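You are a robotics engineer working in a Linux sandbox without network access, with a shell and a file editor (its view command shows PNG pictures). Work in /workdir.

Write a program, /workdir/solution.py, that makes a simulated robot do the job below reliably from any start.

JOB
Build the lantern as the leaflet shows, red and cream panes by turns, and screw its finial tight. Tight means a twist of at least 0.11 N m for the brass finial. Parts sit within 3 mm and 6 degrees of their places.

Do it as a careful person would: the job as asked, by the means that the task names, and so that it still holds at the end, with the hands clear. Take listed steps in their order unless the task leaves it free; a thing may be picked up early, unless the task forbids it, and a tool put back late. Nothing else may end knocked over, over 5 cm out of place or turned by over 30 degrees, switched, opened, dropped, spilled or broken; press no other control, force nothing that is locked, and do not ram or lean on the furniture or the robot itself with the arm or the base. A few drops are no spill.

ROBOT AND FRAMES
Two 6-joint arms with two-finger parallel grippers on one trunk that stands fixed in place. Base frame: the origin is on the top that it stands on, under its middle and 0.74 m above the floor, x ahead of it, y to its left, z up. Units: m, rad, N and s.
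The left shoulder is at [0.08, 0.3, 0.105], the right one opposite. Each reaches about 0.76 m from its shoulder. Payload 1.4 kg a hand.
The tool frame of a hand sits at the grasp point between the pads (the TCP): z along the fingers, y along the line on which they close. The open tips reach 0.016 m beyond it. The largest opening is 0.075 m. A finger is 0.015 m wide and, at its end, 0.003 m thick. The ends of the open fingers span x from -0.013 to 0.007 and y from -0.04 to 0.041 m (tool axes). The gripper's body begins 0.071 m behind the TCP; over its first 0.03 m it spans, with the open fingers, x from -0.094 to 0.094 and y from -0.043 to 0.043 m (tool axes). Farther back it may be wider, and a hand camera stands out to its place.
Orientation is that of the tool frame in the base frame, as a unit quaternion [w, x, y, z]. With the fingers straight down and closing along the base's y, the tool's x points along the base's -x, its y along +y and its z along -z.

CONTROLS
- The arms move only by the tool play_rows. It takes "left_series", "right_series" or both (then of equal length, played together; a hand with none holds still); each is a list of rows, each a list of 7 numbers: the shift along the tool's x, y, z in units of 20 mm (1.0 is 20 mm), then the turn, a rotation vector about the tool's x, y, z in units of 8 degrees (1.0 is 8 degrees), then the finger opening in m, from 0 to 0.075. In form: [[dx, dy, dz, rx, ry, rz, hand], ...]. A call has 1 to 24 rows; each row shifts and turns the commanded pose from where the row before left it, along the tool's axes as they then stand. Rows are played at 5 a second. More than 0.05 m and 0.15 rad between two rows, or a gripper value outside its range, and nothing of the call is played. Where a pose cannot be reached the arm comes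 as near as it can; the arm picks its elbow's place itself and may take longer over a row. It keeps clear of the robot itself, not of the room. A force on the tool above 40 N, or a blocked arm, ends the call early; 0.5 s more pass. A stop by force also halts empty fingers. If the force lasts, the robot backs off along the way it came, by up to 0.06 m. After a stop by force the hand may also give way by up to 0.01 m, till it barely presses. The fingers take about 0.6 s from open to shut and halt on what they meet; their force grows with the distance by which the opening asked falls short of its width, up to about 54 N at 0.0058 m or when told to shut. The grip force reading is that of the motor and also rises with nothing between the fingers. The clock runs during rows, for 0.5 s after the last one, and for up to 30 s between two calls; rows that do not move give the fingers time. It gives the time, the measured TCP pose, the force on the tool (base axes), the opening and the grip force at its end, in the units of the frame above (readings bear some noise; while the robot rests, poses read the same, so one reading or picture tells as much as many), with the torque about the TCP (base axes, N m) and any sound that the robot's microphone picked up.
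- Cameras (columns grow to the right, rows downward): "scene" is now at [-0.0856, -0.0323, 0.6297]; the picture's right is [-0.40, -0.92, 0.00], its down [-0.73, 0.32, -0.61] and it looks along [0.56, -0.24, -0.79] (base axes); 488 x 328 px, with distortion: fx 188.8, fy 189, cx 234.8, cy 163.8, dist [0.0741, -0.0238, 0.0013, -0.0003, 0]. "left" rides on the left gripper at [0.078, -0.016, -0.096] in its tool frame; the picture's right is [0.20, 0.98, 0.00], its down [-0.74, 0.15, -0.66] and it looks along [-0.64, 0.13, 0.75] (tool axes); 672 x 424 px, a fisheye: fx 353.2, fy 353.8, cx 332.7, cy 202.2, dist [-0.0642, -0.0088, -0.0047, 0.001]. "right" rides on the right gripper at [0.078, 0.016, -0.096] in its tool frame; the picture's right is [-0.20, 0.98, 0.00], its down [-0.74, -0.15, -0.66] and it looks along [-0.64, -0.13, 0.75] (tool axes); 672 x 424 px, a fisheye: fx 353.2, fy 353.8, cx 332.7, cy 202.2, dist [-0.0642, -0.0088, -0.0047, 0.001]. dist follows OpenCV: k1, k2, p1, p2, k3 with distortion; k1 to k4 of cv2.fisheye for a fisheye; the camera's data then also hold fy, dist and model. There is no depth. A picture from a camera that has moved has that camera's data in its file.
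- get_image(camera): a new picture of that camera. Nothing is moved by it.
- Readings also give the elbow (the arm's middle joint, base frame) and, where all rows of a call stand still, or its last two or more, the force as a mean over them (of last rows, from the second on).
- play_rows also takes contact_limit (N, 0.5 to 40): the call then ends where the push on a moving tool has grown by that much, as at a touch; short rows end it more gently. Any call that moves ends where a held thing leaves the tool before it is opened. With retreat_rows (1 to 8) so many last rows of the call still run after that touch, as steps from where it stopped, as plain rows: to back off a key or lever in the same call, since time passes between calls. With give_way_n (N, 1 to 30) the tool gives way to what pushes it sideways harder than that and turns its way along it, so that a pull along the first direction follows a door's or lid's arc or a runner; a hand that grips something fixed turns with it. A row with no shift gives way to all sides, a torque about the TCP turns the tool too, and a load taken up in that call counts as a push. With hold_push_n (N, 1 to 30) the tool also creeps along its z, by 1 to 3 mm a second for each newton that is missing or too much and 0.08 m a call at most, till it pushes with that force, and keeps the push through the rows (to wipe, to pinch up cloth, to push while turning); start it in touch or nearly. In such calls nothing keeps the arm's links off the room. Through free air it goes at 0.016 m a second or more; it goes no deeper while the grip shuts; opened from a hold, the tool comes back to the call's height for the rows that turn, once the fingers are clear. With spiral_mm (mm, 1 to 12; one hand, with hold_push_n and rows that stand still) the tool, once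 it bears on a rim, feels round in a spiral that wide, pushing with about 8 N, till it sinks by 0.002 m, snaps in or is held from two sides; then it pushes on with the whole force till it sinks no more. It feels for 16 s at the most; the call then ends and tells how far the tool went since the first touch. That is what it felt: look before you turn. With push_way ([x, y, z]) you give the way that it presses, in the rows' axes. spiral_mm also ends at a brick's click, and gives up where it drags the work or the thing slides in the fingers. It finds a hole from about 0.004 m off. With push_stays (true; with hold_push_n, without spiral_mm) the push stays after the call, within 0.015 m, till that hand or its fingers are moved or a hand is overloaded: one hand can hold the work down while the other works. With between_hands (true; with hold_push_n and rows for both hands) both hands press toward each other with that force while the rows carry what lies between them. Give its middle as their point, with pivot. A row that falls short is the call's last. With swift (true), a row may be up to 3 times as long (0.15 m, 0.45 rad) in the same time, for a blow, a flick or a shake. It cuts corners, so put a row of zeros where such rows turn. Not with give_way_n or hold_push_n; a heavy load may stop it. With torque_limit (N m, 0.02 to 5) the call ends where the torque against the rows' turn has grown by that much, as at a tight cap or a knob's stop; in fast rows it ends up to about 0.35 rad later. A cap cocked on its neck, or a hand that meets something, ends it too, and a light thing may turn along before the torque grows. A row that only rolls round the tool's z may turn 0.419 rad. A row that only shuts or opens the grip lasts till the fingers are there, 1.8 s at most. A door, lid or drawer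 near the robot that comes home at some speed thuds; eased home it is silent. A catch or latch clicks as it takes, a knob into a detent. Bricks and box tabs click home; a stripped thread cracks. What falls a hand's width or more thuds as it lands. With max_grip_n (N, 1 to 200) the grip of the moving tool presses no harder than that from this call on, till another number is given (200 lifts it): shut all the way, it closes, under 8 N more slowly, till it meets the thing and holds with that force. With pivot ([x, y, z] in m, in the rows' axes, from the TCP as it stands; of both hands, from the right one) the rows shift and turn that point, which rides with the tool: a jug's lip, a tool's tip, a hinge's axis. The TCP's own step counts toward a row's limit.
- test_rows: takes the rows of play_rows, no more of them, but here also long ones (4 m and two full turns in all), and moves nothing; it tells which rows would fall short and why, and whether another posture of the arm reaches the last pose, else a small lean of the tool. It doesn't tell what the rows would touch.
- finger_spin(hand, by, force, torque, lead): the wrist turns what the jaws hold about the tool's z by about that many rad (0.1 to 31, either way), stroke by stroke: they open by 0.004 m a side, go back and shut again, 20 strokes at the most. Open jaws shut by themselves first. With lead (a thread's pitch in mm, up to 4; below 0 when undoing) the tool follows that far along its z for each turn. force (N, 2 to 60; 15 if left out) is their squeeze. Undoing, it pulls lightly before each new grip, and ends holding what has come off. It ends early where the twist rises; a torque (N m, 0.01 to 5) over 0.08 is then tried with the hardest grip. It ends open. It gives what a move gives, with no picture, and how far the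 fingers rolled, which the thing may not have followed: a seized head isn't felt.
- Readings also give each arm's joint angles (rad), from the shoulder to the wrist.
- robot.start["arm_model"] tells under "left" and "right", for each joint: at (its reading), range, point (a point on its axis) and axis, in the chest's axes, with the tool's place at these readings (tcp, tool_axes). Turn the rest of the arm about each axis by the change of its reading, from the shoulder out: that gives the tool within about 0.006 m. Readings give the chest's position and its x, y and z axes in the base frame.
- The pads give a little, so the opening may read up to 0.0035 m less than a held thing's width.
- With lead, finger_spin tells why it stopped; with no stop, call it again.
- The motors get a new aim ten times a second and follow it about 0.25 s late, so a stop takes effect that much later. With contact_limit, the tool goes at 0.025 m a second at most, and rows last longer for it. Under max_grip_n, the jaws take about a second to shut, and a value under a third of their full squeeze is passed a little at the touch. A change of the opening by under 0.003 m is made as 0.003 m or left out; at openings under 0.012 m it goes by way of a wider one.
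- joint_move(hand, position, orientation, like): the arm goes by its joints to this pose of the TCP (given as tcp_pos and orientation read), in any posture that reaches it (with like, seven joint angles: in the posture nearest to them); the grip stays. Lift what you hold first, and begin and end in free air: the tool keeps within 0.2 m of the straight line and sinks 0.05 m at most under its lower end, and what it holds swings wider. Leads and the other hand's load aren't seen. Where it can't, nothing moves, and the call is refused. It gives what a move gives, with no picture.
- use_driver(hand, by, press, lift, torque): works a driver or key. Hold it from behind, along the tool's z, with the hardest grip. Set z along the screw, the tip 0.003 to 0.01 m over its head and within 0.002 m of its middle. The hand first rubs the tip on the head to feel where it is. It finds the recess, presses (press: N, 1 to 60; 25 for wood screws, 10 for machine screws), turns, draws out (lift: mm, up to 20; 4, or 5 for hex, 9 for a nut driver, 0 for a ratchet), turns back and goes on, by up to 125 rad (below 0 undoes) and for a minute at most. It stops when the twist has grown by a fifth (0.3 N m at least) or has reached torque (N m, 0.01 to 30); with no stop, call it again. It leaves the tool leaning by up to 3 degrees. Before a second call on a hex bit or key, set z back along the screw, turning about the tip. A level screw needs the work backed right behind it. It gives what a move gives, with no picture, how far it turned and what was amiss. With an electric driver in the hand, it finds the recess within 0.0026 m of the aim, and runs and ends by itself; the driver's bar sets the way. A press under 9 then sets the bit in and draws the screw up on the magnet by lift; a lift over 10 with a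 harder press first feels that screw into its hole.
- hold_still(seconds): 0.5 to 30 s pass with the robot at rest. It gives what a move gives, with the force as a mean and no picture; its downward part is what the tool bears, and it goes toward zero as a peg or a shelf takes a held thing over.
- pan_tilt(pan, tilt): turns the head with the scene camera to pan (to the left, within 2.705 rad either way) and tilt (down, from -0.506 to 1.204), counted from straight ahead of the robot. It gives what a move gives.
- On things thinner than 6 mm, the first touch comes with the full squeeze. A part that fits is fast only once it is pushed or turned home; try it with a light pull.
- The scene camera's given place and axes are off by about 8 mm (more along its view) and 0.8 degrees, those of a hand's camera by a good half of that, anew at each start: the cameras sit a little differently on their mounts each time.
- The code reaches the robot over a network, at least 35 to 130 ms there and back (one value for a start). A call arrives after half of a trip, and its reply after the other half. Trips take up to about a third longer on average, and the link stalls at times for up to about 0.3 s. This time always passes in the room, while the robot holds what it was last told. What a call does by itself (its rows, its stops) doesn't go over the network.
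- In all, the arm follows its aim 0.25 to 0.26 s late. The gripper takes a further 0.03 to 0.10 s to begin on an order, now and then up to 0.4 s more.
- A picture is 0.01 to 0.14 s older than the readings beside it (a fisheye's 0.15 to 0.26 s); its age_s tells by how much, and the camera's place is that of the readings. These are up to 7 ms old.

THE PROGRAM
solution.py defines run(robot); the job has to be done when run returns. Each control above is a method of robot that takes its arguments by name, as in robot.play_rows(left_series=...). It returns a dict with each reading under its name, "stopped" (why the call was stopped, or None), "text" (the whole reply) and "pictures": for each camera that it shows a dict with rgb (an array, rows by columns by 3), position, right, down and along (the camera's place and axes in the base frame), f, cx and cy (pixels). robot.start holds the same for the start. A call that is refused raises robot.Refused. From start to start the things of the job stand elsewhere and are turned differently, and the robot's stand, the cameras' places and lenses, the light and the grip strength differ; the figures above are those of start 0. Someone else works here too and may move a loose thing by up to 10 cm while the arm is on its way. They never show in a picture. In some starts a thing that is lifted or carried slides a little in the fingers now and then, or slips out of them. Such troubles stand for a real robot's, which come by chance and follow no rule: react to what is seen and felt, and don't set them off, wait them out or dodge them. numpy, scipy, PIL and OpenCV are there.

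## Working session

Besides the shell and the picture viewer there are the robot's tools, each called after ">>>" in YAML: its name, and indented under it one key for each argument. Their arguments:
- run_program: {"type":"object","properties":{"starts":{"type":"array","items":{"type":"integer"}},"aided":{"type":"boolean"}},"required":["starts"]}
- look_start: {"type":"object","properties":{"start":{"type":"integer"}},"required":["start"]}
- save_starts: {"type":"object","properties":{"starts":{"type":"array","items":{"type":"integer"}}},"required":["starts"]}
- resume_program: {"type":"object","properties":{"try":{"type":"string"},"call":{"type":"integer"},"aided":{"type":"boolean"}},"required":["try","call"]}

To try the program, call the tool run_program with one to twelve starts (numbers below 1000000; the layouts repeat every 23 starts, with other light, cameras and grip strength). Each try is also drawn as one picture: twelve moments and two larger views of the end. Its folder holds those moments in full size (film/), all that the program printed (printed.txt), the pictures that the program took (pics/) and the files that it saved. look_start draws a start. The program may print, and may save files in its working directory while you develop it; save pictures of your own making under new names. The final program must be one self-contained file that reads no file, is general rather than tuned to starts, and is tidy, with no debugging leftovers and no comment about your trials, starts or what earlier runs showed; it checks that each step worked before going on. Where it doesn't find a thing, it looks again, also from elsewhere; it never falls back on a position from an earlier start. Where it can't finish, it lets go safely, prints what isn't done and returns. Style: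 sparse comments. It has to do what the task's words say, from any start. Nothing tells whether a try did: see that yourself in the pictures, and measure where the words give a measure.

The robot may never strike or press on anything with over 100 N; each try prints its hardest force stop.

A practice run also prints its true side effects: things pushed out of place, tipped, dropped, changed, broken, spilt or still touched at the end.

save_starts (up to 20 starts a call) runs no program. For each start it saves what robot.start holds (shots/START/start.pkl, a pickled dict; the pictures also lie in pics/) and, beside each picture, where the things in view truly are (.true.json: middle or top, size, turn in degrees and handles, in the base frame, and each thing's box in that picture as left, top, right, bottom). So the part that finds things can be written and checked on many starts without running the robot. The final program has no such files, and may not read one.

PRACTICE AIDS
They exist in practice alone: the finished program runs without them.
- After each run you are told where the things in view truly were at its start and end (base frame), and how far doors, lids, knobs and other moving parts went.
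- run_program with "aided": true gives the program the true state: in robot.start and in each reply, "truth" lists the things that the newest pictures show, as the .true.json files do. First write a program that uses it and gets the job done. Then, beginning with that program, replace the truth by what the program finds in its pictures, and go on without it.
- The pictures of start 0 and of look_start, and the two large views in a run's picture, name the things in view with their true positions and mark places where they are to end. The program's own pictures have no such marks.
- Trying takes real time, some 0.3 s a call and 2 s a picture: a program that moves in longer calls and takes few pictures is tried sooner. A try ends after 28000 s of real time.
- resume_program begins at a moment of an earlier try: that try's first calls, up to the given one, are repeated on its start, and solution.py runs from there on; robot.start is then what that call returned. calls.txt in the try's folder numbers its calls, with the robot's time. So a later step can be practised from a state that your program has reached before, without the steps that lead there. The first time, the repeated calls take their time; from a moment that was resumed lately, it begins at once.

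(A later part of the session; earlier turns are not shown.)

```bash
cd /workdir; cat src/a_geom.py src/b_vision.py
```

```text
"""Builds the table lantern: candle, six posts, red panes, cream panes, roof, finial.

The right hand does the work. Every part is placed by fitting a model of it to
pictures, since the arm's own readings are off by several millimetres and degrees.
"""
import copy
import functools
import itertools

import cv2
import numpy as np
from scipy.optimize import least_squares
from scipy.spatial.transform import Rotation

MM = 1e-3
DEG = np.pi / 180
X, Y, Z = np.eye(3)


# ---------------------------------------------------------------- rigid motions

def unit(v):
    v = np.asarray(v, float)
    return v / (np.linalg.norm(v, axis=-1, keepdims=True) + 1e-15)


def length(v):
    return float(np.linalg.norm(v))


def skew(v):
    return np.array([[0, -v[2], v[1]], [v[2], 0, -v[0]], [-v[1], v[0], 0.0]])


def rot(v):
    a = length(v)
    if a < 1e-12:
        return np.eye(3)
    k = skew(np.asarray(v) / a)
    return np.eye(3) + np.sin(a) * k + (1 - np.cos(a)) * k @ k


def rotvec(r):
    return Rotation.from_matrix(r[:3, :3]).as_rotvec()


def pose(p=(0, 0, 0), r=None):
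    t = np.eye(4)
    t[:3, 3] = p
    if r is not None:
        t[:3, :3] = r
    return t


def flat(x, y, yaw=0.0, z=0.0):
    return pose((x, y, z), rot(Z * yaw))


def inv(t):
    return pose(-t[:3, :3].T @ t[:3, 3], t[:3, :3].T)


def apply(t, points):
    return np.asarray(points) @ t[:3, :3].T + t[:3, 3]


def shifted(t, d):
    return pose(d) @ t


def nudged(t, d):
    """The pose shifted by d[:3] and turned by d[3:], in its own axes."""
    return t @ pose(d[:3], rot(d[3:]))


def gap(a, b):
    """The nudge that takes pose a to pose b."""
    d = inv(a) @ b
    return np.r_[d[:3, 3], rotvec(d)]


def turned(t, v, about):
    return pose(about) @ pose(r=rot(v)) @ pose(-np.asarray(about)) @ t


def swing(a, b):
    """The smallest turn that takes direction a to direction b."""
    axis = np.cross(a, b)
    return unit(axis) * np.arctan2(length(axis), np.dot(a, b))


def wrap(a, period=2 * np.pi):
    return (a + period / 2) % period - period / 2


def heading(v):
    return float(np.arctan2(v[1], v[0]))


def bearing(a):
    return np.array([np.cos(a), np.sin(a), 0.0])


def lean(t):
    return float(np.arccos(np.clip(t[2, 2], -1, 1)))


def hand_axes(yaw, tilt=0.0):
    """Fingers down, then tilted towards the heading yaw; the camera is behind."""
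    return rot(Z * yaw) @ rot(-Y * tilt) @ np.diag([-1.0, 1.0, -1.0])


# ---------------------------------------------------------------- arm kinematics

JOINT_RANGE = np.array([[-2.583, 3.019], [-1.536, 2.059], [0.035, 3.054],
                        [-1.536, 1.536], [0.035, 3.107], [-2.059, 2.059]])
SIGN = {"right": 1.0, "left": -1.0}
UPPER_ARM, FOREARM, WRIST = 0.264, np.array([-0.06, 0.0, 0.245]), 0.074
HAND = np.array([0.044, 0.0, 0.1663])


def shoulder(side):
    return np.array([0.06, -0.3 * SIGN[side], 0.105])


def chain(side, q):
    """The tool's pose, a point on each joint's axis, and the axes."""
    s = SIGN[side]
    r1 = rot(Z * s * q[0])
    p1 = shoulder(side)
    p2 = p1 + r1[:, 0] * 0.02
    p3 = p2 + r1 @ rot(Y * q[1])[:, 2] * UPPER_ARM
    p4 = p3 + r1 @ rot(Y * (q[1] + q[2])) @ FOREARM
    r4 = r1 @ rot(Y * (q[1] + q[2] + q[3]))
    p5 = p4 + r4[:, 2] * WRIST
    r6 = r4 @ rot(X * s * (q[4] - np.pi / 2)) @ rot(Z * s * q[5])
    axes = np.array([s * Z, r1[:, 1], r1[:, 1], r1[:, 1], s * r4[:, 0], s * r6[:, 2]])
    return pose(p5 + r6 @ HAND, r6), np.array([p1, p2, p3, p4, p5, p5]), axes


def forward(side, q):
    return chain(side, q)[0]


def inverse(side, t):
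    """Joint angles for a tool pose, and how far they stay within their ranges."""
    s = SIGN[side]
    w = t[:3, 3] - t[:3, :3] @ HAND - shoulder(side)
    a = heading(w)
    m = rot(-Z * a) @ t[:3, :3]
    sway = np.arcsin(np.clip(m[1, 2], -1, 1))
    pitch = np.arctan2(m[0, 2], m[2, 2]) % (2 * np.pi)
    roll = heading(((rot(Y * pitch) @ rot(-X * sway)).T @ m)[:, 0])
    u = np.hypot(w[0], w[1]) - 0.02 - WRIST * np.sin(pitch)
    v = w[2] - WRIST * np.cos(pitch)
    fore = length(FOREARM)
    c = (u * u + v * v - UPPER_ARM ** 2 - fore ** 2) / (2 * UPPER_ARM * fore)
    bend = np.arccos(np.clip(c, -1, 1))
    q2 = np.arctan2(u, v) - np.arctan2(fore * np.sin(bend), UPPER_ARM + fore * np.cos(bend))
    q3 = bend + np.arctan2(-FOREARM[0], FOREARM[2])
    q = np.array([s * a, q2, q3, pitch - q2 - q3, np.pi / 2 - s * sway, s * roll])
    room = min((q - JOINT_RANGE[:, 0]).min(), (JOINT_RANGE[:, 1] - q).min(), 2 * (0.96 - c))
    return q, room


def bearing_from(side, p):
    return heading(np.asarray(p)[:2] - shoulder(side)[:2])


def radius_from(side, p):
    return length(np.asarray(p)[:2] - shoulder(side)[:2])


# ---------------------------------------------------------------- pictures

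def ramp(x, low, high):
    return np.clip((x - low) / (high - low), 0, 1)


# By the log of red over green, the log of green over blue, and the brightness.
TINTS = {
    "wood": lambda u, v, b: ramp(u, 0.33, 0.47),
    "brass": lambda u, v, b: ramp(v - u, 0.25, 0.5) * ramp(b, 20, 35),
    "white": lambda u, v, b: ramp(u + v, 0.34, 0.24) * ramp(b, 45, 70),
    "red": lambda u, v, b: ramp(u - v, 0.55, 0.8),
}


class Picture:
    def __init__(self, data):
        self.rgb = np.asarray(data["rgb"], np.float32)
        self.soft = cv2.GaussianBlur(self.rgb, (0, 0), 0.6)
        u, _, v = np.linalg.svd(np.array([data["right"], data["down"], data["along"]], float).T)
        self.read = pose(data["position"], u @ v)
        self.pose = self.read
        self.f = np.array([data["f"], data.get("fy", data["f"])], float)
        self.c = np.array([data["cx"], data["cy"]], float)
        self.k = np.r_[np.asarray(data.get("dist", []), float), np.zeros(5)][:5]
        self.fisheye = data.get("model") == "fisheye"
        self.size = np.array(self.rgb.shape[1::-1])
        self.blind = np.zeros(self.rgb.shape[:2], np.uint8)
        self.tints = {}

    def tint(self, name):
        """How much each pixel looks like a material, from 0 to 1."""
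        if name not in self.tints:
            r, g, b = np.moveaxis(np.log(self.soft + 4), -1, 0)
            self.tints[name] = TINTS[name](r - g, g - b, self.soft.max(2)).astype(np.float32)
        return self.tints[name]

    def pixels(self, c):
        """Pixels of points given in the camera's axes."""
        k = self.k
        if self.fisheye:
            r = np.hypot(c[..., 0], c[..., 1]) + 1e-12
            t = np.minimum(np.arctan2(r, c[..., 2]), 1.35)
            s = t * t
            m = c[..., :2] * (t * (1 + s * (k[0] + s * (k[1] + s * (k[2] + s * k[3])))) / r)[..., None]
        else:
            x, y = (c[..., i] / np.maximum(c[..., 2], 1e-3) for i in (0, 1))
            s = np.minimum(x * x + y * y, 3.0)
            g = 1 + s * (k[0] + s * (k[1] + s * k[4]))
            m = np.stack([x * g + 2 * k[2] * x * y + k[3] * (s + 2 * x * x),
                          y * g + 2 * k[3] * x * y + k[2] * (s + 2 * y * y)], -1)
        return m * self.f + self.c

    def project(self, points):
        return self.pixels(apply(inv(self.pose), points))

    def rays(self, uv):
        """Unit rays through pixels, in the camera's axes."""
        uv = np.asarray(uv, float)
        m = (uv - self.c) / self.f
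        for _ in range(25):
            if self.fisheye:
                t = np.linalg.norm(m, axis=-1, keepdims=True)
                c = np.concatenate([unit(m) * np.sin(t), np.cos(t)], -1)
            else:
                c = unit(np.concatenate([m, np.ones_like(m[..., :1])], -1))
            m = m + 0.8 * (uv - self.pixels(c)) / self.f
        return c

    def on_level(self, uv, z):
        d = self.rays(uv) @ self.pose[:3, :3].T
        return self.pose[:3, 3] + d * ((z - self.pose[2, 3]) / np.minimum(d[..., 2], -1e-3))[..., None]

    def usable(self, uv, border=4):
        inside = ((uv > border) & (uv < self.size - 1 - border)).all(-1)
        if self.fisheye:
            inside &= np.linalg.norm(uv - self.c, axis=-1) < 0.49 * self.size[0]
        i = np.clip(np.rint(uv), 0, self.size - 1).astype(int)
        return inside & (self.blind[i[..., 1], i[..., 0]] == 0)

    def sample(self, uv, image=None):
        image = self.soft if image is None else image
        m = np.ascontiguousarray(uv, np.float32).reshape(-1, 2)
        count = len(m)
        m = np.vstack([m, np.zeros((-count % 512 + 512, 2), np.float32)]).reshape(-1, 512, 2)
        out = cv2.remap(image, m, None, cv2.INTER_LINEAR, borderMode=cv2.BORDER_REPLICATE)
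        return out.reshape((-1,) + image.shape[2:])[:count].reshape(uv.shape[:-1] + image.shape[2:])


# ---------------------------------------------------------------- models and their fit

# Colour steps across an edge, seen from its inner side to its outer side.
BRIGHTER = np.array([0.33, 0.33, 0.33])
GREENER = np.array([0.0, 1.0, 0.0])
BLUER = np.array([-0.5, 0.0, 1.3])
REDDER = np.array([1.5, -1.0, -0.5])
TO_BRASS = np.array([-0.1, 1.2, -0.6])
ANY = np.zeros(3)
OUTER, RING, HOLE, FOOT, HEAD, PIN, SILK, RIB = range(1, 9)


def marks_of(points, along, outward, step, tag):
    """Rows of point, direction, outer side, colour step and tag."""
    n = len(points)
    return np.hstack([np.broadcast_to(a, (n, 3)) for a in (points, along, outward, step)] + [np.full((n, 1), tag)])


def spaced(a, b, count):
    a, b = np.asarray(a, float), np.asarray(b, float)
    return a + (b - a) * (np.arange(count)[:, None] + 0.5) / count


class Model:
    """Edges to look for, convex solids that hide them, and balls (x, y, z, radius) for its bulk."""

    def __init__(self):
        self.marks = np.zeros((0, 13))
        self.contours = []
        self.solids = []
        self.balls = np.zeros((0, 4))

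    def line(self, a, b, outward, step, count, tag=0):
        self.marks = np.vstack([self.marks, marks_of(spaced(a, b, count), unit(np.subtract(b, a)), outward, step, tag)])

    def circle(self, centre, r, step, count, tag=0, outward=None):
        a = np.arange(count) * 2 * np.pi / count
        out = np.c_[np.cos(a), np.sin(a), 0 * a]
        rows = marks_of(np.asarray(centre) + r * out, np.cross(Z, out), out if outward is None else outward, step, tag)
        self.marks = np.vstack([self.marks, rows])

    def round(self, r0, z0, r1, z1, step, count, tag=0):
        """The outline of a cone or cylinder about the z axis."""
        r, z = spaced((r0, z0), (r1, z1), count).T
        slope = (r1 - r0) / (z1 - z0)

        def contour(eye):
            c = (r + slope * (eye[2] - z)) / max(length(eye[:2]), 1e-6)
            ok = np.tile(np.abs(c) < 0.95, 2)
            a = heading(eye) + np.outer([-1, 1], np.arccos(c.clip(-1, 1))).ravel()
            out = np.c_[np.cos(a), np.sin(a), 0 * a]
            points = out * np.tile(r, 2)[:, None] + np.outer(np.tile(z, 2), Z)
            return marks_of(points, unit(Z + slope * out), out, step, tag)[ok]

        self.contours.append(contour)

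    def rim(self, r, z, below, above, step, count, tag=0):
        """A round edge between faces with (r, z) normals, which counts where just one of them is seen."""
        a = np.arange(count) * 2 * np.pi / count
        out = np.c_[np.cos(a), np.sin(a), 0 * a]
        points, faces = out * r + z * Z, [out * n[0] + Z * n[1] for n in (below, above)]
        rows = marks_of(points, np.cross(Z, out), sum(faces), step, tag)
        self.contours.append(lambda eye: rows[np.prod([((eye - points) * n).sum(1) for n in faces], 0) < 0])

    def lathe(self, profile, step, spacing):
        """A solid turned about the z axis, from (r, z) points in mm that go up its side."""
        p = np.array([(0, profile[0][1])] + profile + [(0, profile[-1][1])]) * MM
        normals = unit(np.diff(p, axis=0)[:, ::-1] * [1, -1])
        for (r0, z0), (r1, z1), below, above in zip(p[1:], p[2:], normals, normals[1:]):
            if below[0] * above[1] - below[1] * above[0] > 0:
                self.rim(r0, z0, below, above, step, 4 + int(r0 / 0.0004), OUTER)
            if z1 > z0:
                self.round(r0, z0, r1, z1, step, 1 + int((z1 - z0) / spacing), OUTER)
                self.prism((0, 0), r0, z0, r1, z1, 16 if max(r0, r1) > 0.005 else 8)

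    def rod(self, a, b, r, step, count, tag=0):
        points, along = np.tile(spaced(a, b, count), (2, 1)), unit(np.subtract(b, a))
        sides = np.repeat([-1.0, 1.0], count)[:, None]

        def contour(eye):
            out = unit(np.cross(along, eye - points)) * sides
            return marks_of(points + r * out, along, out, step, tag)

        self.contours.append(contour)

    def crease(self, a, b, face, other, step, count, tag=0):
        """An edge between two faces, which counts where just one of them is seen."""
        rows = marks_of(spaced(a, b, count), unit(np.subtract(b, a)), np.add(face, other), step, tag)
        self.contours.append(lambda eye: rows[:count * int(np.dot(face, eye - a) * np.dot(other, eye - a) < 0)])

    def prism(self, centre, r0, z0, r1, z1, sides=12):
        a = (np.arange(sides) + 0.5) * 2 * np.pi / sides
        c = np.cos(np.pi / sides)
        slope = (r1 - r0) / (z1 - z0) * c
        n = np.c_[np.cos(a), np.sin(a), np.full(sides, -slope)]
        walls = np.c_[n, n[:, :2] @ np.asarray(centre)[:2] + r0 * c - slope * z0] / np.hypot(1, slope)
        self.solids.append(np.vstack([walls, [0, 0, 1, z1], [0, 0, -1, -z0]]))

    def box(self, low, high, t=np.eye(4)):
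        self.solids.append(box_solid(low, high, t))

    def include(self, other, t):
        def contour(eye):
            m = other.seen_from(apply(inv(t), eye))
            return np.hstack([apply(t, m[:, :3]), m[:, 3:6] @ t[:3, :3].T, m[:, 6:9] @ t[:3, :3].T, m[:, 9:]])

        self.contours.append(contour)
        self.solids += [moved_solid(s, t) for s in other.solids]
        return self

    def seen_from(self, eye):
        return np.vstack([self.marks] + [contour(eye) for contour in self.contours])


def strung(a, b, count, radius=0.0):
    t = np.linspace(0, 1, count)[:, None]
    return np.c_[np.asarray(a) * (1 - t) + np.asarray(b) * t, np.full(count, radius)]


def moved_balls(balls, t):
    return np.c_[apply(t, balls[:, :3]), balls[:, 3]]


def box_solid(low, high, t=np.eye(4)):
    return moved_solid(np.c_[np.vstack([np.eye(3), -np.eye(3)]), np.r_[high, -np.asarray(low)]], t)


def moved_solid(planes, t):
    n = planes[:, :3] @ t[:3, :3].T
    return np.c_[n, planes[:, 3] + n @ t[:3, 3]]


def hidden(points, eye, solids, grow=-0.0003):
    out = np.zeros(len(points), bool)
    d = eye - points
    for s in solids:
        k = d @ s[:, :3].T
        k[np.abs(k) < 1e-12] = 1e-12
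        t = (s[:, 3] + grow - points @ s[:, :3].T) / k
        out |= np.where(k < 0, t, 0).max(1).clip(0) < np.where(k > 0, t, 1).min(1).clip(None, 1)
    return out


def find_edges(pic, uv, normal, step, reach):
    """For each mark the offset along its normal of the best colour step, and its strength."""
    s = np.arange(-reach - 1.5, reach + 1.51, 0.5)
    along = normal[:, ::-1] * [1, -1]
    grid = (uv[:, None, None] + normal[:, None, None] * s[None, :, None, None]
            + along[:, None, None] * np.array([-1.2, 0, 1.2])[None, None, :, None])
    v = pic.sample(grid).mean(2)
    rise = v[:, 4:] - v[:, :-4]
    signed = np.abs(step).sum(1) > 0
    g = np.where(signed[:, None], (rise * step[:, None]).sum(2), np.linalg.norm(rise, axis=2) * 0.6)
    s = s[2:-2]
    peak = np.zeros_like(g, bool)
    peak[:, 1:-1] = (g[:, 1:-1] >= g[:, :-2]) & (g[:, 1:-1] > g[:, 2:])
    strength = g / (6 + 0.1 * v[:, 2:-2].mean(2))
    merit = np.where(peak, np.tanh(np.maximum(strength, 0) / 2.5) * np.exp(-0.5 * (s / (0.9 * reach)) ** 2), 0)
    k = merit.argmax(1).clip(1, len(s) - 2)
    i = np.arange(len(uv))
    a, b, c = g[i, k - 1], g[i, k], g[i, k + 1]
    fine = np.clip(0.5 * (a - c) / np.minimum(a - 2 * b + c, -1e-6), -0.5, 0.5)
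    return s[k] + 0.5 * fine, np.where(merit[i, k] > 0, strength[i, k], 0)


class Fit:
    """A model's pose in the base frame, with what the edges tell about it (own axes)."""

    def __init__(self, t, info, pull, match, seen, marks, hits):
        self.pose, self.info, self.pull = t, info, pull
        self.match, self.seen = match, seen
        self.marks, self.hits = marks, hits

    def share(self, tag):
        mine = self.marks[:, 12] == tag
        return float(self.hits[mine].mean()) if mine.sum() >= 3 else 0.0


def outline(pic, model, t, others=()):
    """The marks of a model that a picture should show."""
    to_cam = inv(pic.pose) @ t
    eye = inv(to_cam)[:3, 3]
    marks = model.seen_from(eye)
    marks = marks[pic.usable(pic.pixels(apply(to_cam, marks[:, :3])))]
    marks = marks[~hidden(marks[:, :3], eye, model.solids)]
    beside = marks[:, :3] + 0.0004 * unit(marks[:, 6:9])
    behind = beside + 0.004 * unit(beside - eye)
    if OUTER in marks[:, 12]:
        marks = marks[(marks[:, 12] != OUTER) | ~hidden(behind, 2 * beside - eye, model.solids, 0.0)]
    if len(others) and len(marks):
        marks = marks[~hidden(apply(t, marks[:, :3]), pic.pose[:3, 3], others, 0.0015)]
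    return marks


def edge_rows(pic, marks, t, reach):
    to_cam = inv(pic.pose) @ t
    r = to_cam[:3, :3]
    c = apply(to_cam, marks[:, :3])
    uv = pic.pixels(c)
    slope = np.stack([(pic.pixels(c + 1e-5 * r[:, i]) - uv) / 1e-5 for i in range(3)], -1)
    normal = unit(np.einsum("nij,nj->ni", slope, marks[:, 3:6]))[:, ::-1] * [1, -1]
    side = np.einsum("ni,nij,nj->n", normal, slope, marks[:, 6:9])
    normal = normal * np.where(side < 0, -1, 1)[:, None]
    offset, strength = find_edges(pic, uv, normal, marks[:, 9:12], reach)
    g = np.einsum("ni,nij->nj", normal, slope)
    return np.hstack([g, np.cross(marks[:, :3], g)]), offset, strength


def fit(pics, model, guess, spread, reaches=(4, 3, 2, 2, 1.5), others=(), start=None):
    """Fits a model to the edges in pictures; spread is the guess's 6 x 6 covariance or deviations."""
    pics = pics if isinstance(pics, (list, tuple)) else [pics]
    spread = np.asarray(spread, float)
    prior = np.linalg.inv(spread if spread.ndim == 2 else np.diag(spread ** 2 + 1e-14))
    t = guess if start is None else start
    for n, reach in enumerate(reaches):
        if n % 2 == 0:
            marks = [outline(p, model, t, others) for p in pics]
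        rows = [edge_rows(p, m, t, reach) for p, m in zip(pics, marks) if len(m)]
        if not rows:
            return Fit(t, np.zeros((6, 6)), np.zeros(6), 0.0, 0, np.zeros((0, 13)), np.zeros(0, bool))
        jac, offset, strength = (np.concatenate(a) for a in zip(*rows))
        trust = np.clip((strength - 0.35) / 1.2, 0, 1) / 0.6 ** 2
        d = np.zeros(6)
        for scale in np.geomspace(reach, max(0.5, 0.25 * reach), 5):
            w = trust / (1 + ((offset - jac @ d) / scale) ** 2) ** 2
            info = jac.T @ (jac * w[:, None])
            d = np.linalg.solve(info + prior, jac.T @ (w * offset) + prior @ gap(t, guess))
        t = nudged(t, d)
    miss = offset - jac @ d
    hits = (np.abs(miss) < 0.8) & (strength > 0.6)
    return Fit(t, info, jac.T @ (w * miss), float(hits.mean()), len(hits), np.vstack(marks), hits)


def sweep(pic, model, poses, blur=2.0, others=(), around=None):
    """How well the model's edges meet the picture's at each of many nearby poses."""
    around = poses[len(poses) // 2] if around is None else around
    marks = outline(pic, model, around, others)
    if len(marks) < 8:
        return np.zeros(len(poses))
    marks = marks[::max(1, len(marks) // 160)]
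    image = cv2.GaussianBlur(pic.rgb, (0, 0), blur * 0.6)
    to_cam = inv(pic.pose)
    base = apply(to_cam @ around, marks[:, :3])
    r = (to_cam @ around)[:3, :3]
    uv = pic.pixels(base)
    normal = unit(pic.pixels(base + 1e-5 * marks[:, 3:6] @ r.T) - uv)[:, ::-1] * [1, -1]
    side = ((pic.pixels(base + 1e-5 * marks[:, 6:9] @ r.T) - uv) * normal).sum(1)
    normal = normal * np.where(side < 0, -blur, blur)[:, None] * 0.75
    t = to_cam @ np.asarray(poses)
    uv = pic.pixels(np.einsum("kij,nj->kni", t[:, :3, :3], marks[:, :3]) + t[:, None, :3, 3])
    a, b = pic.sample(uv - normal, image), pic.sample(uv + normal, image)
    signed = np.abs(marks[:, 9:12]).sum(1) > 0
    g = np.where(signed, ((b - a) * marks[:, 9:12]).sum(2), 0.4 * np.linalg.norm(b - a, axis=2))
    return (np.tanh(g / (12 + 0.1 * (a + b).mean(2))) * pic.usable(uv)).mean(1)
```

```bash
cd /workdir; cat src/c_models.py src/d_arm.py
```

```text
# ---------------------------------------------------------------- the parts

BASE_R, SOCKET_R, SOCKET_TOP, FLOOR, RING_TOP = 0.0919, 0.072, 0.031, 0.019, 0.028
SLOT_R = SOCKET_R * np.cos(30 * DEG)
POST_LENGTH, CANDLE_TOP, FINIAL_R = 0.146, 0.0455, 0.0125
HUB_R, HUB_TOP, STUD_TOP = 0.0148, 0.058, 0.068
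PANE = np.array([0.005, 0.052, 0.132])


def socket_place(k):
    return flat(0, 0, k * 60 * DEG) @ pose((SOCKET_R, 0, FLOOR))


def slot_place(k):
    """x points outwards, through the pane."""
    return flat(0, 0, (k * 60 + 30) * DEG) @ pose((SLOT_R, 0, FLOOR))


def corners(r, count):
    return np.array([r * bearing(2 * np.pi * k / count)[:2] for k in range(count)])


def hexagon_balls(r, z, radius):
    c = np.c_[corners(r, 6), np.full(6, z)]
    return np.vstack([strung(c[k - 1], c[k], 2 + int(r / 0.012), radius)[1:] for k in range(6)])


def make_base():
    m = Model()
    m.balls = np.vstack([hexagon_balls(BASE_R - 0.003, 0.004, 0.004), hexagon_balls(0.079, 0.022, 0.007)])
    m.circle((0, 0, RING_TOP), 0.0192, TO_BRASS, 36, RING)
    m.circle((0, 0, RING_TOP), 0.0231, -TO_BRASS, 36, RING)
    m.prism((0, 0), BASE_R, 0, BASE_R, 0.007, 6)
    m.prism((0, 0), 0.086, 0, 0.086, FLOOR, 6)
    for k in range(6):
        c = socket_place(k)[:3, 3] * [1, 1, 0]
        m.circle(c + SOCKET_TOP * Z, 0.0040, BRIGHTER, 12, HOLE)
        m.circle(c + SOCKET_TOP * Z, 0.009, ANY, 14)
        m.prism(c, 0.009, 0, 0.009, SOCKET_TOP)
        t = slot_place(k)
        top = SOCKET_TOP - FLOOR - 0.0002
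        for s in (-1, 1):
            ends = np.array([[0, -0.025, top], [0, 0.025, top]])
            m.line(*apply(t, ends + X * s * 0.003), t[:3, 0] * s, BRIGHTER, 7)
            m.line(*apply(t, ends + X * s * 0.00625), t[:3, 0] * s, ANY, 6)
            m.box((s * 0.0046 - 0.0016, -0.027, 0), (s * 0.0046 + 0.0016, 0.027, top), t)
        a, b = bearing(k * 60 * DEG), bearing((k + 1) * 60 * DEG)
        for r, z, step in ((BASE_R, 0.0008, GREENER), (BASE_R, 0.007, ANY), (0.0865, FLOOR, ANY)):
            m.line(a * r + z * Z, b * r + z * Z, t[:3, 0] - (z < 0.001) * Z, step, 8)
    return m


# A finger in the tool's axes: z, then the x of its slanted edge and its thickness.
FINGER = np.array([[0.016, -0.005, 0.0027], [0.007, -0.0115, 0.0047], [-0.0105, -0.028, 0.008],
                   [-0.023, -0.040, 0.013], [-0.036, -0.062, 0.019], [-0.056, -0.094, 0.027],
                   [-0.066, -0.094, 0.027]])
FINGER_BACK = 0.007


def finger_corners(opening, s):
    return np.array([[[x, s * (opening / 2 + y), z] for x in (FINGER_BACK, edge) for y in (0, thick)]
                     for z, edge, thick in FINGER])


def blind_out_hand(pic, tool, opening, margin):
    """Marks the pixels that the hand itself covers."""
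    parts = [np.array([[x, y, -0.06] for x in np.linspace(-0.094, 0.012, 6) for y in np.linspace(-0.07, 0.07, 9)]
                      + [[0.012, y, -0.1] for y in np.linspace(-0.07, 0.07, 9)])]
    for s in (-1, 1):
        c = finger_corners(opening, s)
        parts += [np.vstack(pair) for pair in zip(c, c[1:])]
    pic.blind[:] = 0
    for points in parts:
        cv2.fillConvexPoly(pic.blind, cv2.convexHull(np.rint(pic.project(apply(tool, points))).astype(np.int32)), 1)
    pic.blind = cv2.dilate(pic.blind, cv2.getStructuringElement(cv2.MORPH_ELLIPSE, (2 * margin + 1,) * 2))


def make_fingers(opening):
    m = Model()
    for s in (-1, 1):
        c = finger_corners(opening, s)
        for i, count in ((0, 5), (1, 8), (2, 5), (3, 5)):
            m.line(c[i, 1], c[i + 1, 1], s * Y, ANY, count)
        m.line(c[0, 0], c[0, 1], Z, ANY, 3)
        for i, count in ((0, 4), (1, 8)):
            m.line(c[i, 2], c[i + 1, 2], -s * Y, ANY, count)
    return m


def make_post():
    m = Model()
    half = [(1.75, 0), (3.85, 4), (3.85, 12), (6.3, 12)]
    m.lathe(half + [(r, 146 - z) for r, z in half[::-1]], GREENER, 0.005)
    for end, s, tag in ((0.0, 1, FOOT), (POST_LENGTH, -1, HEAD)):
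        m.circle((0, 0, end + s * 0.0174), 0.00645, -TO_BRASS, 20, tag, -s * Z)
        m.circle((0, 0, end + s * 0.02075), 0.00645, -TO_BRASS, 20, tag, s * Z)
    m.balls = np.vstack([strung(0.018 * Z, 0.128 * Z, 14, 0.0065), strung(0.004 * Z, 0.142 * Z, 24, 0.004)])
    return m


def make_pane(to_silk=None):
    m = Model()
    x, y, z, frame = PANE[0] / 2, PANE[1] / 2, PANE[2], 0.004
    m.box((-x, -y, 0), (x, y, z))
    for s, w in itertools.product((-1, 1), repeat=2):
        end = z * (w > 0)
        m.crease((s * x, w * y, 0), (s * x, w * y, z), s * X, w * Y, GREENER, 16)
        m.crease((s * x, -y, end), (s * x, y, end), s * X, w * Z, GREENER, 10)
        m.crease((-x, s * y, end), (x, s * y, end), s * Y, w * Z, GREENER, 4)
        m.line((-0.6 * x, s * y, end), (0.6 * x, s * y, end), w * Z, ANY, 2)
        if to_silk is not None:
            inner, end = y - frame, end - w * frame
            m.line((s * x, w * inner, frame), (s * x, w * inner, z - frame), -w * Y, to_silk, 16, SILK)
            m.line((s * x, -inner, end), (s * x, inner, end), -w * Z, to_silk, 10, SILK)
    m.balls = np.vstack([strung((0, w, x), (0, w, z - x), 13, x) for w in np.linspace(x - y, y - x, 6)])
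    return m


def make_candle():
    m = Model()
    m.lathe([(19, 0), (19, CANDLE_TOP / MM)], ANY, 0.005)
    m.circle((0, 0, CANDLE_TOP), 0.019, -Z, 36, RING)
    m.round(0.0043, 0.0523, 0.001, 0.066, BLUER, 4, PIN)
    m.rim(0.0043, 0.0523, (1, -0.4), (1, 0.25), BLUER, 12, PIN)
    m.prism((0, 0), 0.0035, CANDLE_TOP, 0.002, 0.066, 6)
    m.balls = np.vstack([strung((*p, 0.002), (*p, CANDLE_TOP - 0.002), 4, 0.002) for p in corners(0.017, 12)]
                        + [[0, 0, 0.06, 0.006]])
    return m


def make_roof():
    m = Model()
    under, eave = 0.013, 0.017
    ribs = [(0.024, 0.037), (0.0483, 0.0259), (0.085, 0.0187)]
    m.prism((0, 0), BASE_R, under, BASE_R, eave, 6)
    m.prism((0, 0), BASE_R - 0.001, eave, 0.0483, 0.025, 6)
    m.prism((0, 0), 0.0483, 0.025, 0.024, 0.036, 6)
    m.prism((0, 0), HUB_R, under, HUB_R, HUB_TOP, 16)
    m.prism((0, 0), 0.0017, HUB_TOP, 0.0017, STUD_TOP, 6)
    m.circle((0, 0, HUB_TOP), HUB_R, ANY, 28, RING)
    m.circle((0, 0, 0.0361), HUB_R, BRIGHTER, 20)
    m.round(HUB_R, 0.0361, HUB_R, HUB_TOP, BRIGHTER, 5)
    m.round(0.0021, HUB_TOP, 0.0021, STUD_TOP, -TO_BRASS, 4, PIN)
    for k in range(6):
        a, b, out = bearing(k * 60 * DEG), bearing((k + 1) * 60 * DEG), bearing((k * 60 + 30) * DEG)
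        for (r0, z0), (r1, z1) in zip(ribs, ribs[1:]):
            m.rod(a * r0 + z0 * Z, a * r1 + z1 * Z, 0.00086, -TO_BRASS, 6, RIB)
        m.crease(a * BASE_R + eave * Z, b * BASE_R + eave * Z, out, Z + 0.2 * out, GREENER, 12)
        m.crease(a * BASE_R + under * Z, b * BASE_R + under * Z, out, -Z, GREENER, 12)
        m.prism(a * SOCKET_R, 0.009, 0, 0.009, under, 6)
    m.balls = np.vstack([hexagon_balls(BASE_R - 0.002, 0.015, 0.003), hexagon_balls(SOCKET_R + 0.002, 0.007, 0.007),
                         hexagon_balls(0.05, 0.02, 0.007), hexagon_balls(0.025, 0.025, 0.012)])
    return m


def make_finial():
    m = Model()
    m.lathe([(12.7, 0), (12.7, 12), (9, 12), (11.6, 17.5), (11.9, 20.5), (6, 27.5), (7.2, 31.2), (0.5, 41.5)], BLUER, 0.003)
    m.circle((0, 0, 0), 0.0031, BRIGHTER, 10, HOLE)
    m.balls = np.array([(*p, 0.002, 0.002) for p in corners(0.0107, 10)] + [(0, 0, 0.02, 0.012), (0, 0, 0.035, 0.006)])
    return m


def make_rack(model, places, half):
    m = Model()
    for t in places:
        m.include(model, t)
    m.box(np.multiply(half, [-1, -1, 0]), half)
    return m


BASE, POST, CANDLE, ROOF, FINIAL = make_base(), make_post(), make_candle(), make_roof(), make_finial()
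RED, CREAM = make_pane(REDDER), make_pane(GREENER)
POST_PLACES = [pose((x, y, 0.002)) for x in (-0.023, 0.023) for y in (-0.046, 0, 0.046)]
PANE_PLACES = [pose(((k - 2.5) * 0.045, 0, 0.003)) for k in range(6)]
POST_RACK = make_rack(POST, POST_PLACES, (0.039, 0.065, 0.014))
PANE_RACK = make_rack(make_pane(), PANE_PLACES, (0.128, 0.036, 0.015))


# ---------------------------------------------------------------- the arm

class Trouble(Exception):
    """A step did not come off."""


CAMERA = {"right": pose((0.0783, 0.0162, -0.0965), rot([-0.5155, -0.632, 1.6894])),
          "left": pose((0.0783, -0.0162, -0.0965), rot([-0.5994, -0.4882, 1.3036]))}

# What differs from the readings, with its usual value and its spread.
OFFSETS, MOUNT, STAND, BACKLASH, SAG = slice(0, 6), slice(6, 12), slice(12, 15), slice(15, 21), slice(21, 25)
USUAL = np.r_[np.zeros(15), np.array([0.12, 0.05, 0.02, 0.05, 0.07, 0.12, 1.3, -1.4, 4.7, 3.8]) * DEG]
SPREAD = np.r_[0.05 * DEG, [2.5 * DEG] * 5, [5 * MM] * 3, [0.7 * DEG] * 3, 2 * MM, [1.2 * DEG] * 2,
               [0.06 * DEG] * 6, [0.8 * DEG] * 4]
STIFFNESS = np.array([80.0, 80.0, 80.0, 10.0, 10.0, 10.0])
SHAKE = np.r_[[0.6 * MM] * 3, [0.14 * DEG] * 3]
OPEN = 0.075


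def jacobian(side, q, point=None):
    t, points, axes = chain(side, q)
    return np.vstack([np.cross(axes, (t[:3, 3] if point is None else point) - points).T, axes.T])


def friction(side, q):
    """How far each command lies from its joint at ease, and how far beyond that it must go to move it."""
    levers = jacobian(side, q)[2]
    return (np.array([0, 0.5, 0.9, 0, 3.7, 0]) * levers * DEG,
            np.array([0.36, max(0.35, 3.7 * abs(levers[1])), 0.95, 0.8, 0.66, 0.8]) * DEG)


def stand_of(errors):
    z, roll, pitch = errors[STAND]
    return pose(Z * z, rot([roll, pitch, 0.0]))


class Arm:
    """One arm, with the difference between its motors' readings and its true pose."""

    def __init__(self, robot, side):
        self.robot, self.side = robot, side
        self.errors = USUAL.copy()
        self.slack = np.zeros(6)
        self.q = None
        self.read(robot.start)
        self.aim = None
        self.opening = OPEN

    def read(self, reply):
        get = lambda name: np.array(reply[f"{self.side}_{name}"], float)
        self.pass_through(get("joint angles")[[0, 1, 3, 4, 5, 6]])
        self.reply = reply
        self.force, self.torque = get("contact_force"), get("torque")
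        self.width = float(get("gripper_width"))

    def pass_through(self, q):
        if self.q is not None:
            self.slack = np.clip(self.slack - (q - self.q) / (0.15 * DEG), -1, 1)
        self.q = q

    def links(self, q, slack=0.0, errors=None, levers=None):
        errors = self.errors if errors is None else errors
        levers = jacobian(self.side, q)[2] if levers is None else levers
        return q + errors[OFFSETS] + errors[BACKLASH] * slack - np.r_[0, errors[SAG], 0] * levers

    def tool_at(self, q, slack=0.0, errors=None, levers=None):
        errors = self.errors if errors is None else errors
        return stand_of(errors) @ forward(self.side, self.links(q, slack, errors, levers))

    def mount(self, errors=None):
        return nudged(CAMERA[self.side], (self.errors if errors is None else errors)[MOUNT])

    @property
    def tool(self):
        return self.tool_at(self.q, self.slack)

    def motors(self, tool):
        """Motor angles for a true tool pose, and how far they stay within their ranges."""
        links, room = inverse(self.side, inv(stand_of(self.errors)) @ tool)
        q = 2 * links - self.links(links)
        return q, min(room + 0.1, (q - JOINT_RANGE[:, 0]).min(), (JOINT_RANGE[:, 1] - q).min())

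    def picture(self, margin=4):
        pic = Picture(self.robot.get_image(camera=self.side)["pictures"][self.side])
        pic.q, pic.slack, pic.width = self.q, self.slack, self.width
        self.place(pic, margin)
        return pic

    def place(self, pic, margin=4):
        pic.tool = self.tool_at(pic.q, pic.slack)
        pic.pose = pic.tool @ self.mount()
        blind_out_hand(pic, pic.tool, pic.width, margin)

    def sync(self):
        """Makes the commanded pose known again."""
        q = np.clip(self.q, JOINT_RANGE[:, 0] + 0.01, JOINT_RANGE[:, 1] - 0.01)
        t = forward(self.side, q)
        x, y, z, w = Rotation.from_matrix(t[:3, :3]).as_quat()
        self.read(self.robot.joint_move(hand=self.side, position=t[:3, 3].tolist(), orientation=[w, x, y, z],
                                        like=np.insert(q, 2, 0.0).tolist()))
        self.aim = q

    def play(self, aims, pace=1.0, rest=3, **options):
        """Leads the command through motor angles, in rows as long as the pace allows."""
        if self.aim is None:
            self.sync()
        rows, q, last = [], self.aim, forward(self.side, self.aim)
        for aim in aims:
            aim = np.clip(aim, JOINT_RANGE[:, 0] + 0.002, JOINT_RANGE[:, 1] - 0.002)
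            marks = [forward(self.side, q + (aim - q) * k / 4) for k in range(5)]
            steps = np.array([gap(a, b) for a, b in zip(marks, marks[1:])]) * 4
            count = int(np.ceil(max(np.linalg.norm(steps[:, :3], axis=1).max() / 0.04,
                                    np.linalg.norm(steps[:, 3:], axis=1).max() / 0.135, 1e-6) / pace))
            for k in range(count):
                t = forward(self.side, q + (aim - q) * (k + 1) / count)
                d = gap(last, t)
                rows.append([*(d[:3] / 0.02), *(d[3:] / (8 * DEG)), self.opening])
                last = t
            q = aim
        rows += [[0.0] * 6 + [self.opening]] * rest
        self.aim = q
        for k in range(0, len(rows), 24):
            series = {f"{self.side}_series": [[float(v) for v in row] for row in rows[k:k + 24]]}
            self.read(self.robot.play_rows(**series, **options))
            if self.reply["stopped"] or "out of reach" in self.reply["text"]:
                self.aim = None
                return False
        return True

    def lead(self, path):
        """Commands that make the sticky joints follow motor angles."""
        aims, last, side = [], self.q, np.zeros(6)
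        for q in path:
            moves = np.abs(q - last) > 0.08 * DEG
            side = np.where(moves, np.sign(q - last), side)
            last = np.where(moves, q, last)
            ease, band = friction(self.side, q)
            aims.append(q + ease + side * band)
        return aims

    def follow(self, path, pace=1.0, **options):
        if self.aim is None:
            self.sync()
        aims = self.lead(path)
        for q in path[:-1]:
            self.pass_through(q)
        return self.play(aims, pace, **options)

    def slide(self, tool, step=0.01, **options):
        """Goes to a tool pose in a straight line."""
        return self.follow([self.motors(t)[0] for t in between(self.tool, tool, step)], **options)

    def inch(self, step):
        """Urges some joints on by a little, and leaves the others at ease."""
        if self.aim is None:
            self.sync()
        ease, band = friction(self.side, self.q)
        way = np.sign(step)
        lag = np.maximum((self.aim - self.q - ease) * way, 0.72 * band)
        return self.play([self.q + ease + way * (lag + 0.05 * DEG) + 0.7 * step], rest=0)

    def arc(self, place):
        """The way that the shoulder alone moves a place, for each metre of height."""
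        way = jacobian(self.side, self.q, place)[:3, 1]
        return way / min(way[2], -0.08) * [1, 1, 0] + Z

    def steer(self, tip, goal, near, tries=14):
        """Brings a point of the tool near a goal: across the fingers, along them, and in height."""
        across = unit(self.tool[:3, 1] * [1, 1, 0])
        axes = np.array([across, np.cross(Z, across)])
        axes = np.vstack([axes - np.outer(axes @ self.arc(goal), Z), Z]) / np.asarray(near)[:, None]
        joints, last = [0, 1, 3], 0.0
        for _ in range(tries):
            place = apply(self.tool, tip)
            miss = axes @ (goal - place)
            if max(length(miss[:2]), abs(miss[2])) < 1:
                return True
            levers = axes @ jacobian(self.side, self.q, place)[:3]
            if last * np.linalg.solve(levers[:, joints], miss)[2] < 0:
                joints[2] = 5 - joints[2]
            wanted = np.linalg.solve(levers[:, joints], miss)
            step = np.zeros(6)
            step[joints] = wanted * (np.linalg.norm(levers[:, joints] * wanted, axis=0) > 0.55)
            last = step[joints[2]] or last
            if not self.inch(step):
                break
        return False

    def lower(self, tip, height):
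        """Lets a point of the tool down lightly by the shoulder alone; false where something bears it first."""
        stalls = 0
        while apply(self.tool, tip)[2] > height:
            before = apply(self.tool, tip)[2]
            ease, band = friction(self.side, self.q)
            ease[1] += 1.45 * band[1] + (0.15 + 0.15 * stalls) * DEG
            moved = self.play([self.q + ease], rest=0) and before - apply(self.tool, tip)[2] > 0.0004
            stalls = 0 if moved else stalls + 1
            if stalls == 2:
                return False
        return True

    def grip(self, opening, **options):
        self.opening = opening
        self.play([], **options)
        return self.width


def between(a, b, step):
    d = gap(a, b)
    count = int(np.ceil(max(length(d[:3]), 0.15 * length(d[3:]), 1e-6) / step))
    return [nudged(a, d * (k + 1) / count) for k in range(count)]


def calibrate(arm, sightings, fingers):
    """Fits the arm's errors to lists of (picture, fit), one for each thing that lies flat on the table."""
    sights = [(k, p, jacobian(arm.side, p.q)[2], inv(p.pose) @ same_turn(f.pose, seen[0][1].pose),
               np.linalg.inv(np.linalg.cholesky(np.linalg.inv(f.info / 4 + np.eye(6)) + np.diag(SHAKE ** 2))))
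              for k, seen in enumerate(sightings) for p, f in seen]
    count = len(USUAL)

    def misses(x):
        errors, places = x[:count], [flat(*v) for v in x[count:].reshape(-1, 3)]
        mount = arm.mount(errors)
        rows = [weight @ gap(inv(arm.tool_at(p.q, p.slack, errors, levers) @ mount) @ places[k], seen)
                for k, p, levers, seen, weight in sights]
        rows = [r / (1 + r @ r / 16) ** 0.25 for r in rows]
        rows += [gap(mount, seen) / np.r_[[1.0 * MM] * 3, [0.6 * DEG] * 3] for seen in fingers]
        return np.concatenate(rows + [(errors - USUAL) / SPREAD])

    places = [np.r_[seen[0][1].pose[:2, 3], heading(seen[0][1].pose[:3, 0])] for seen in sightings]
    x = least_squares(misses, np.concatenate([arm.errors] + places), ftol=1e-3,
                      x_scale=np.r_[SPREAD, np.full(3 * len(places), 0.02)]).x
    arm.errors = x[:count]
    return [flat(*v) for v in x[count:].reshape(-1, 3)]
```

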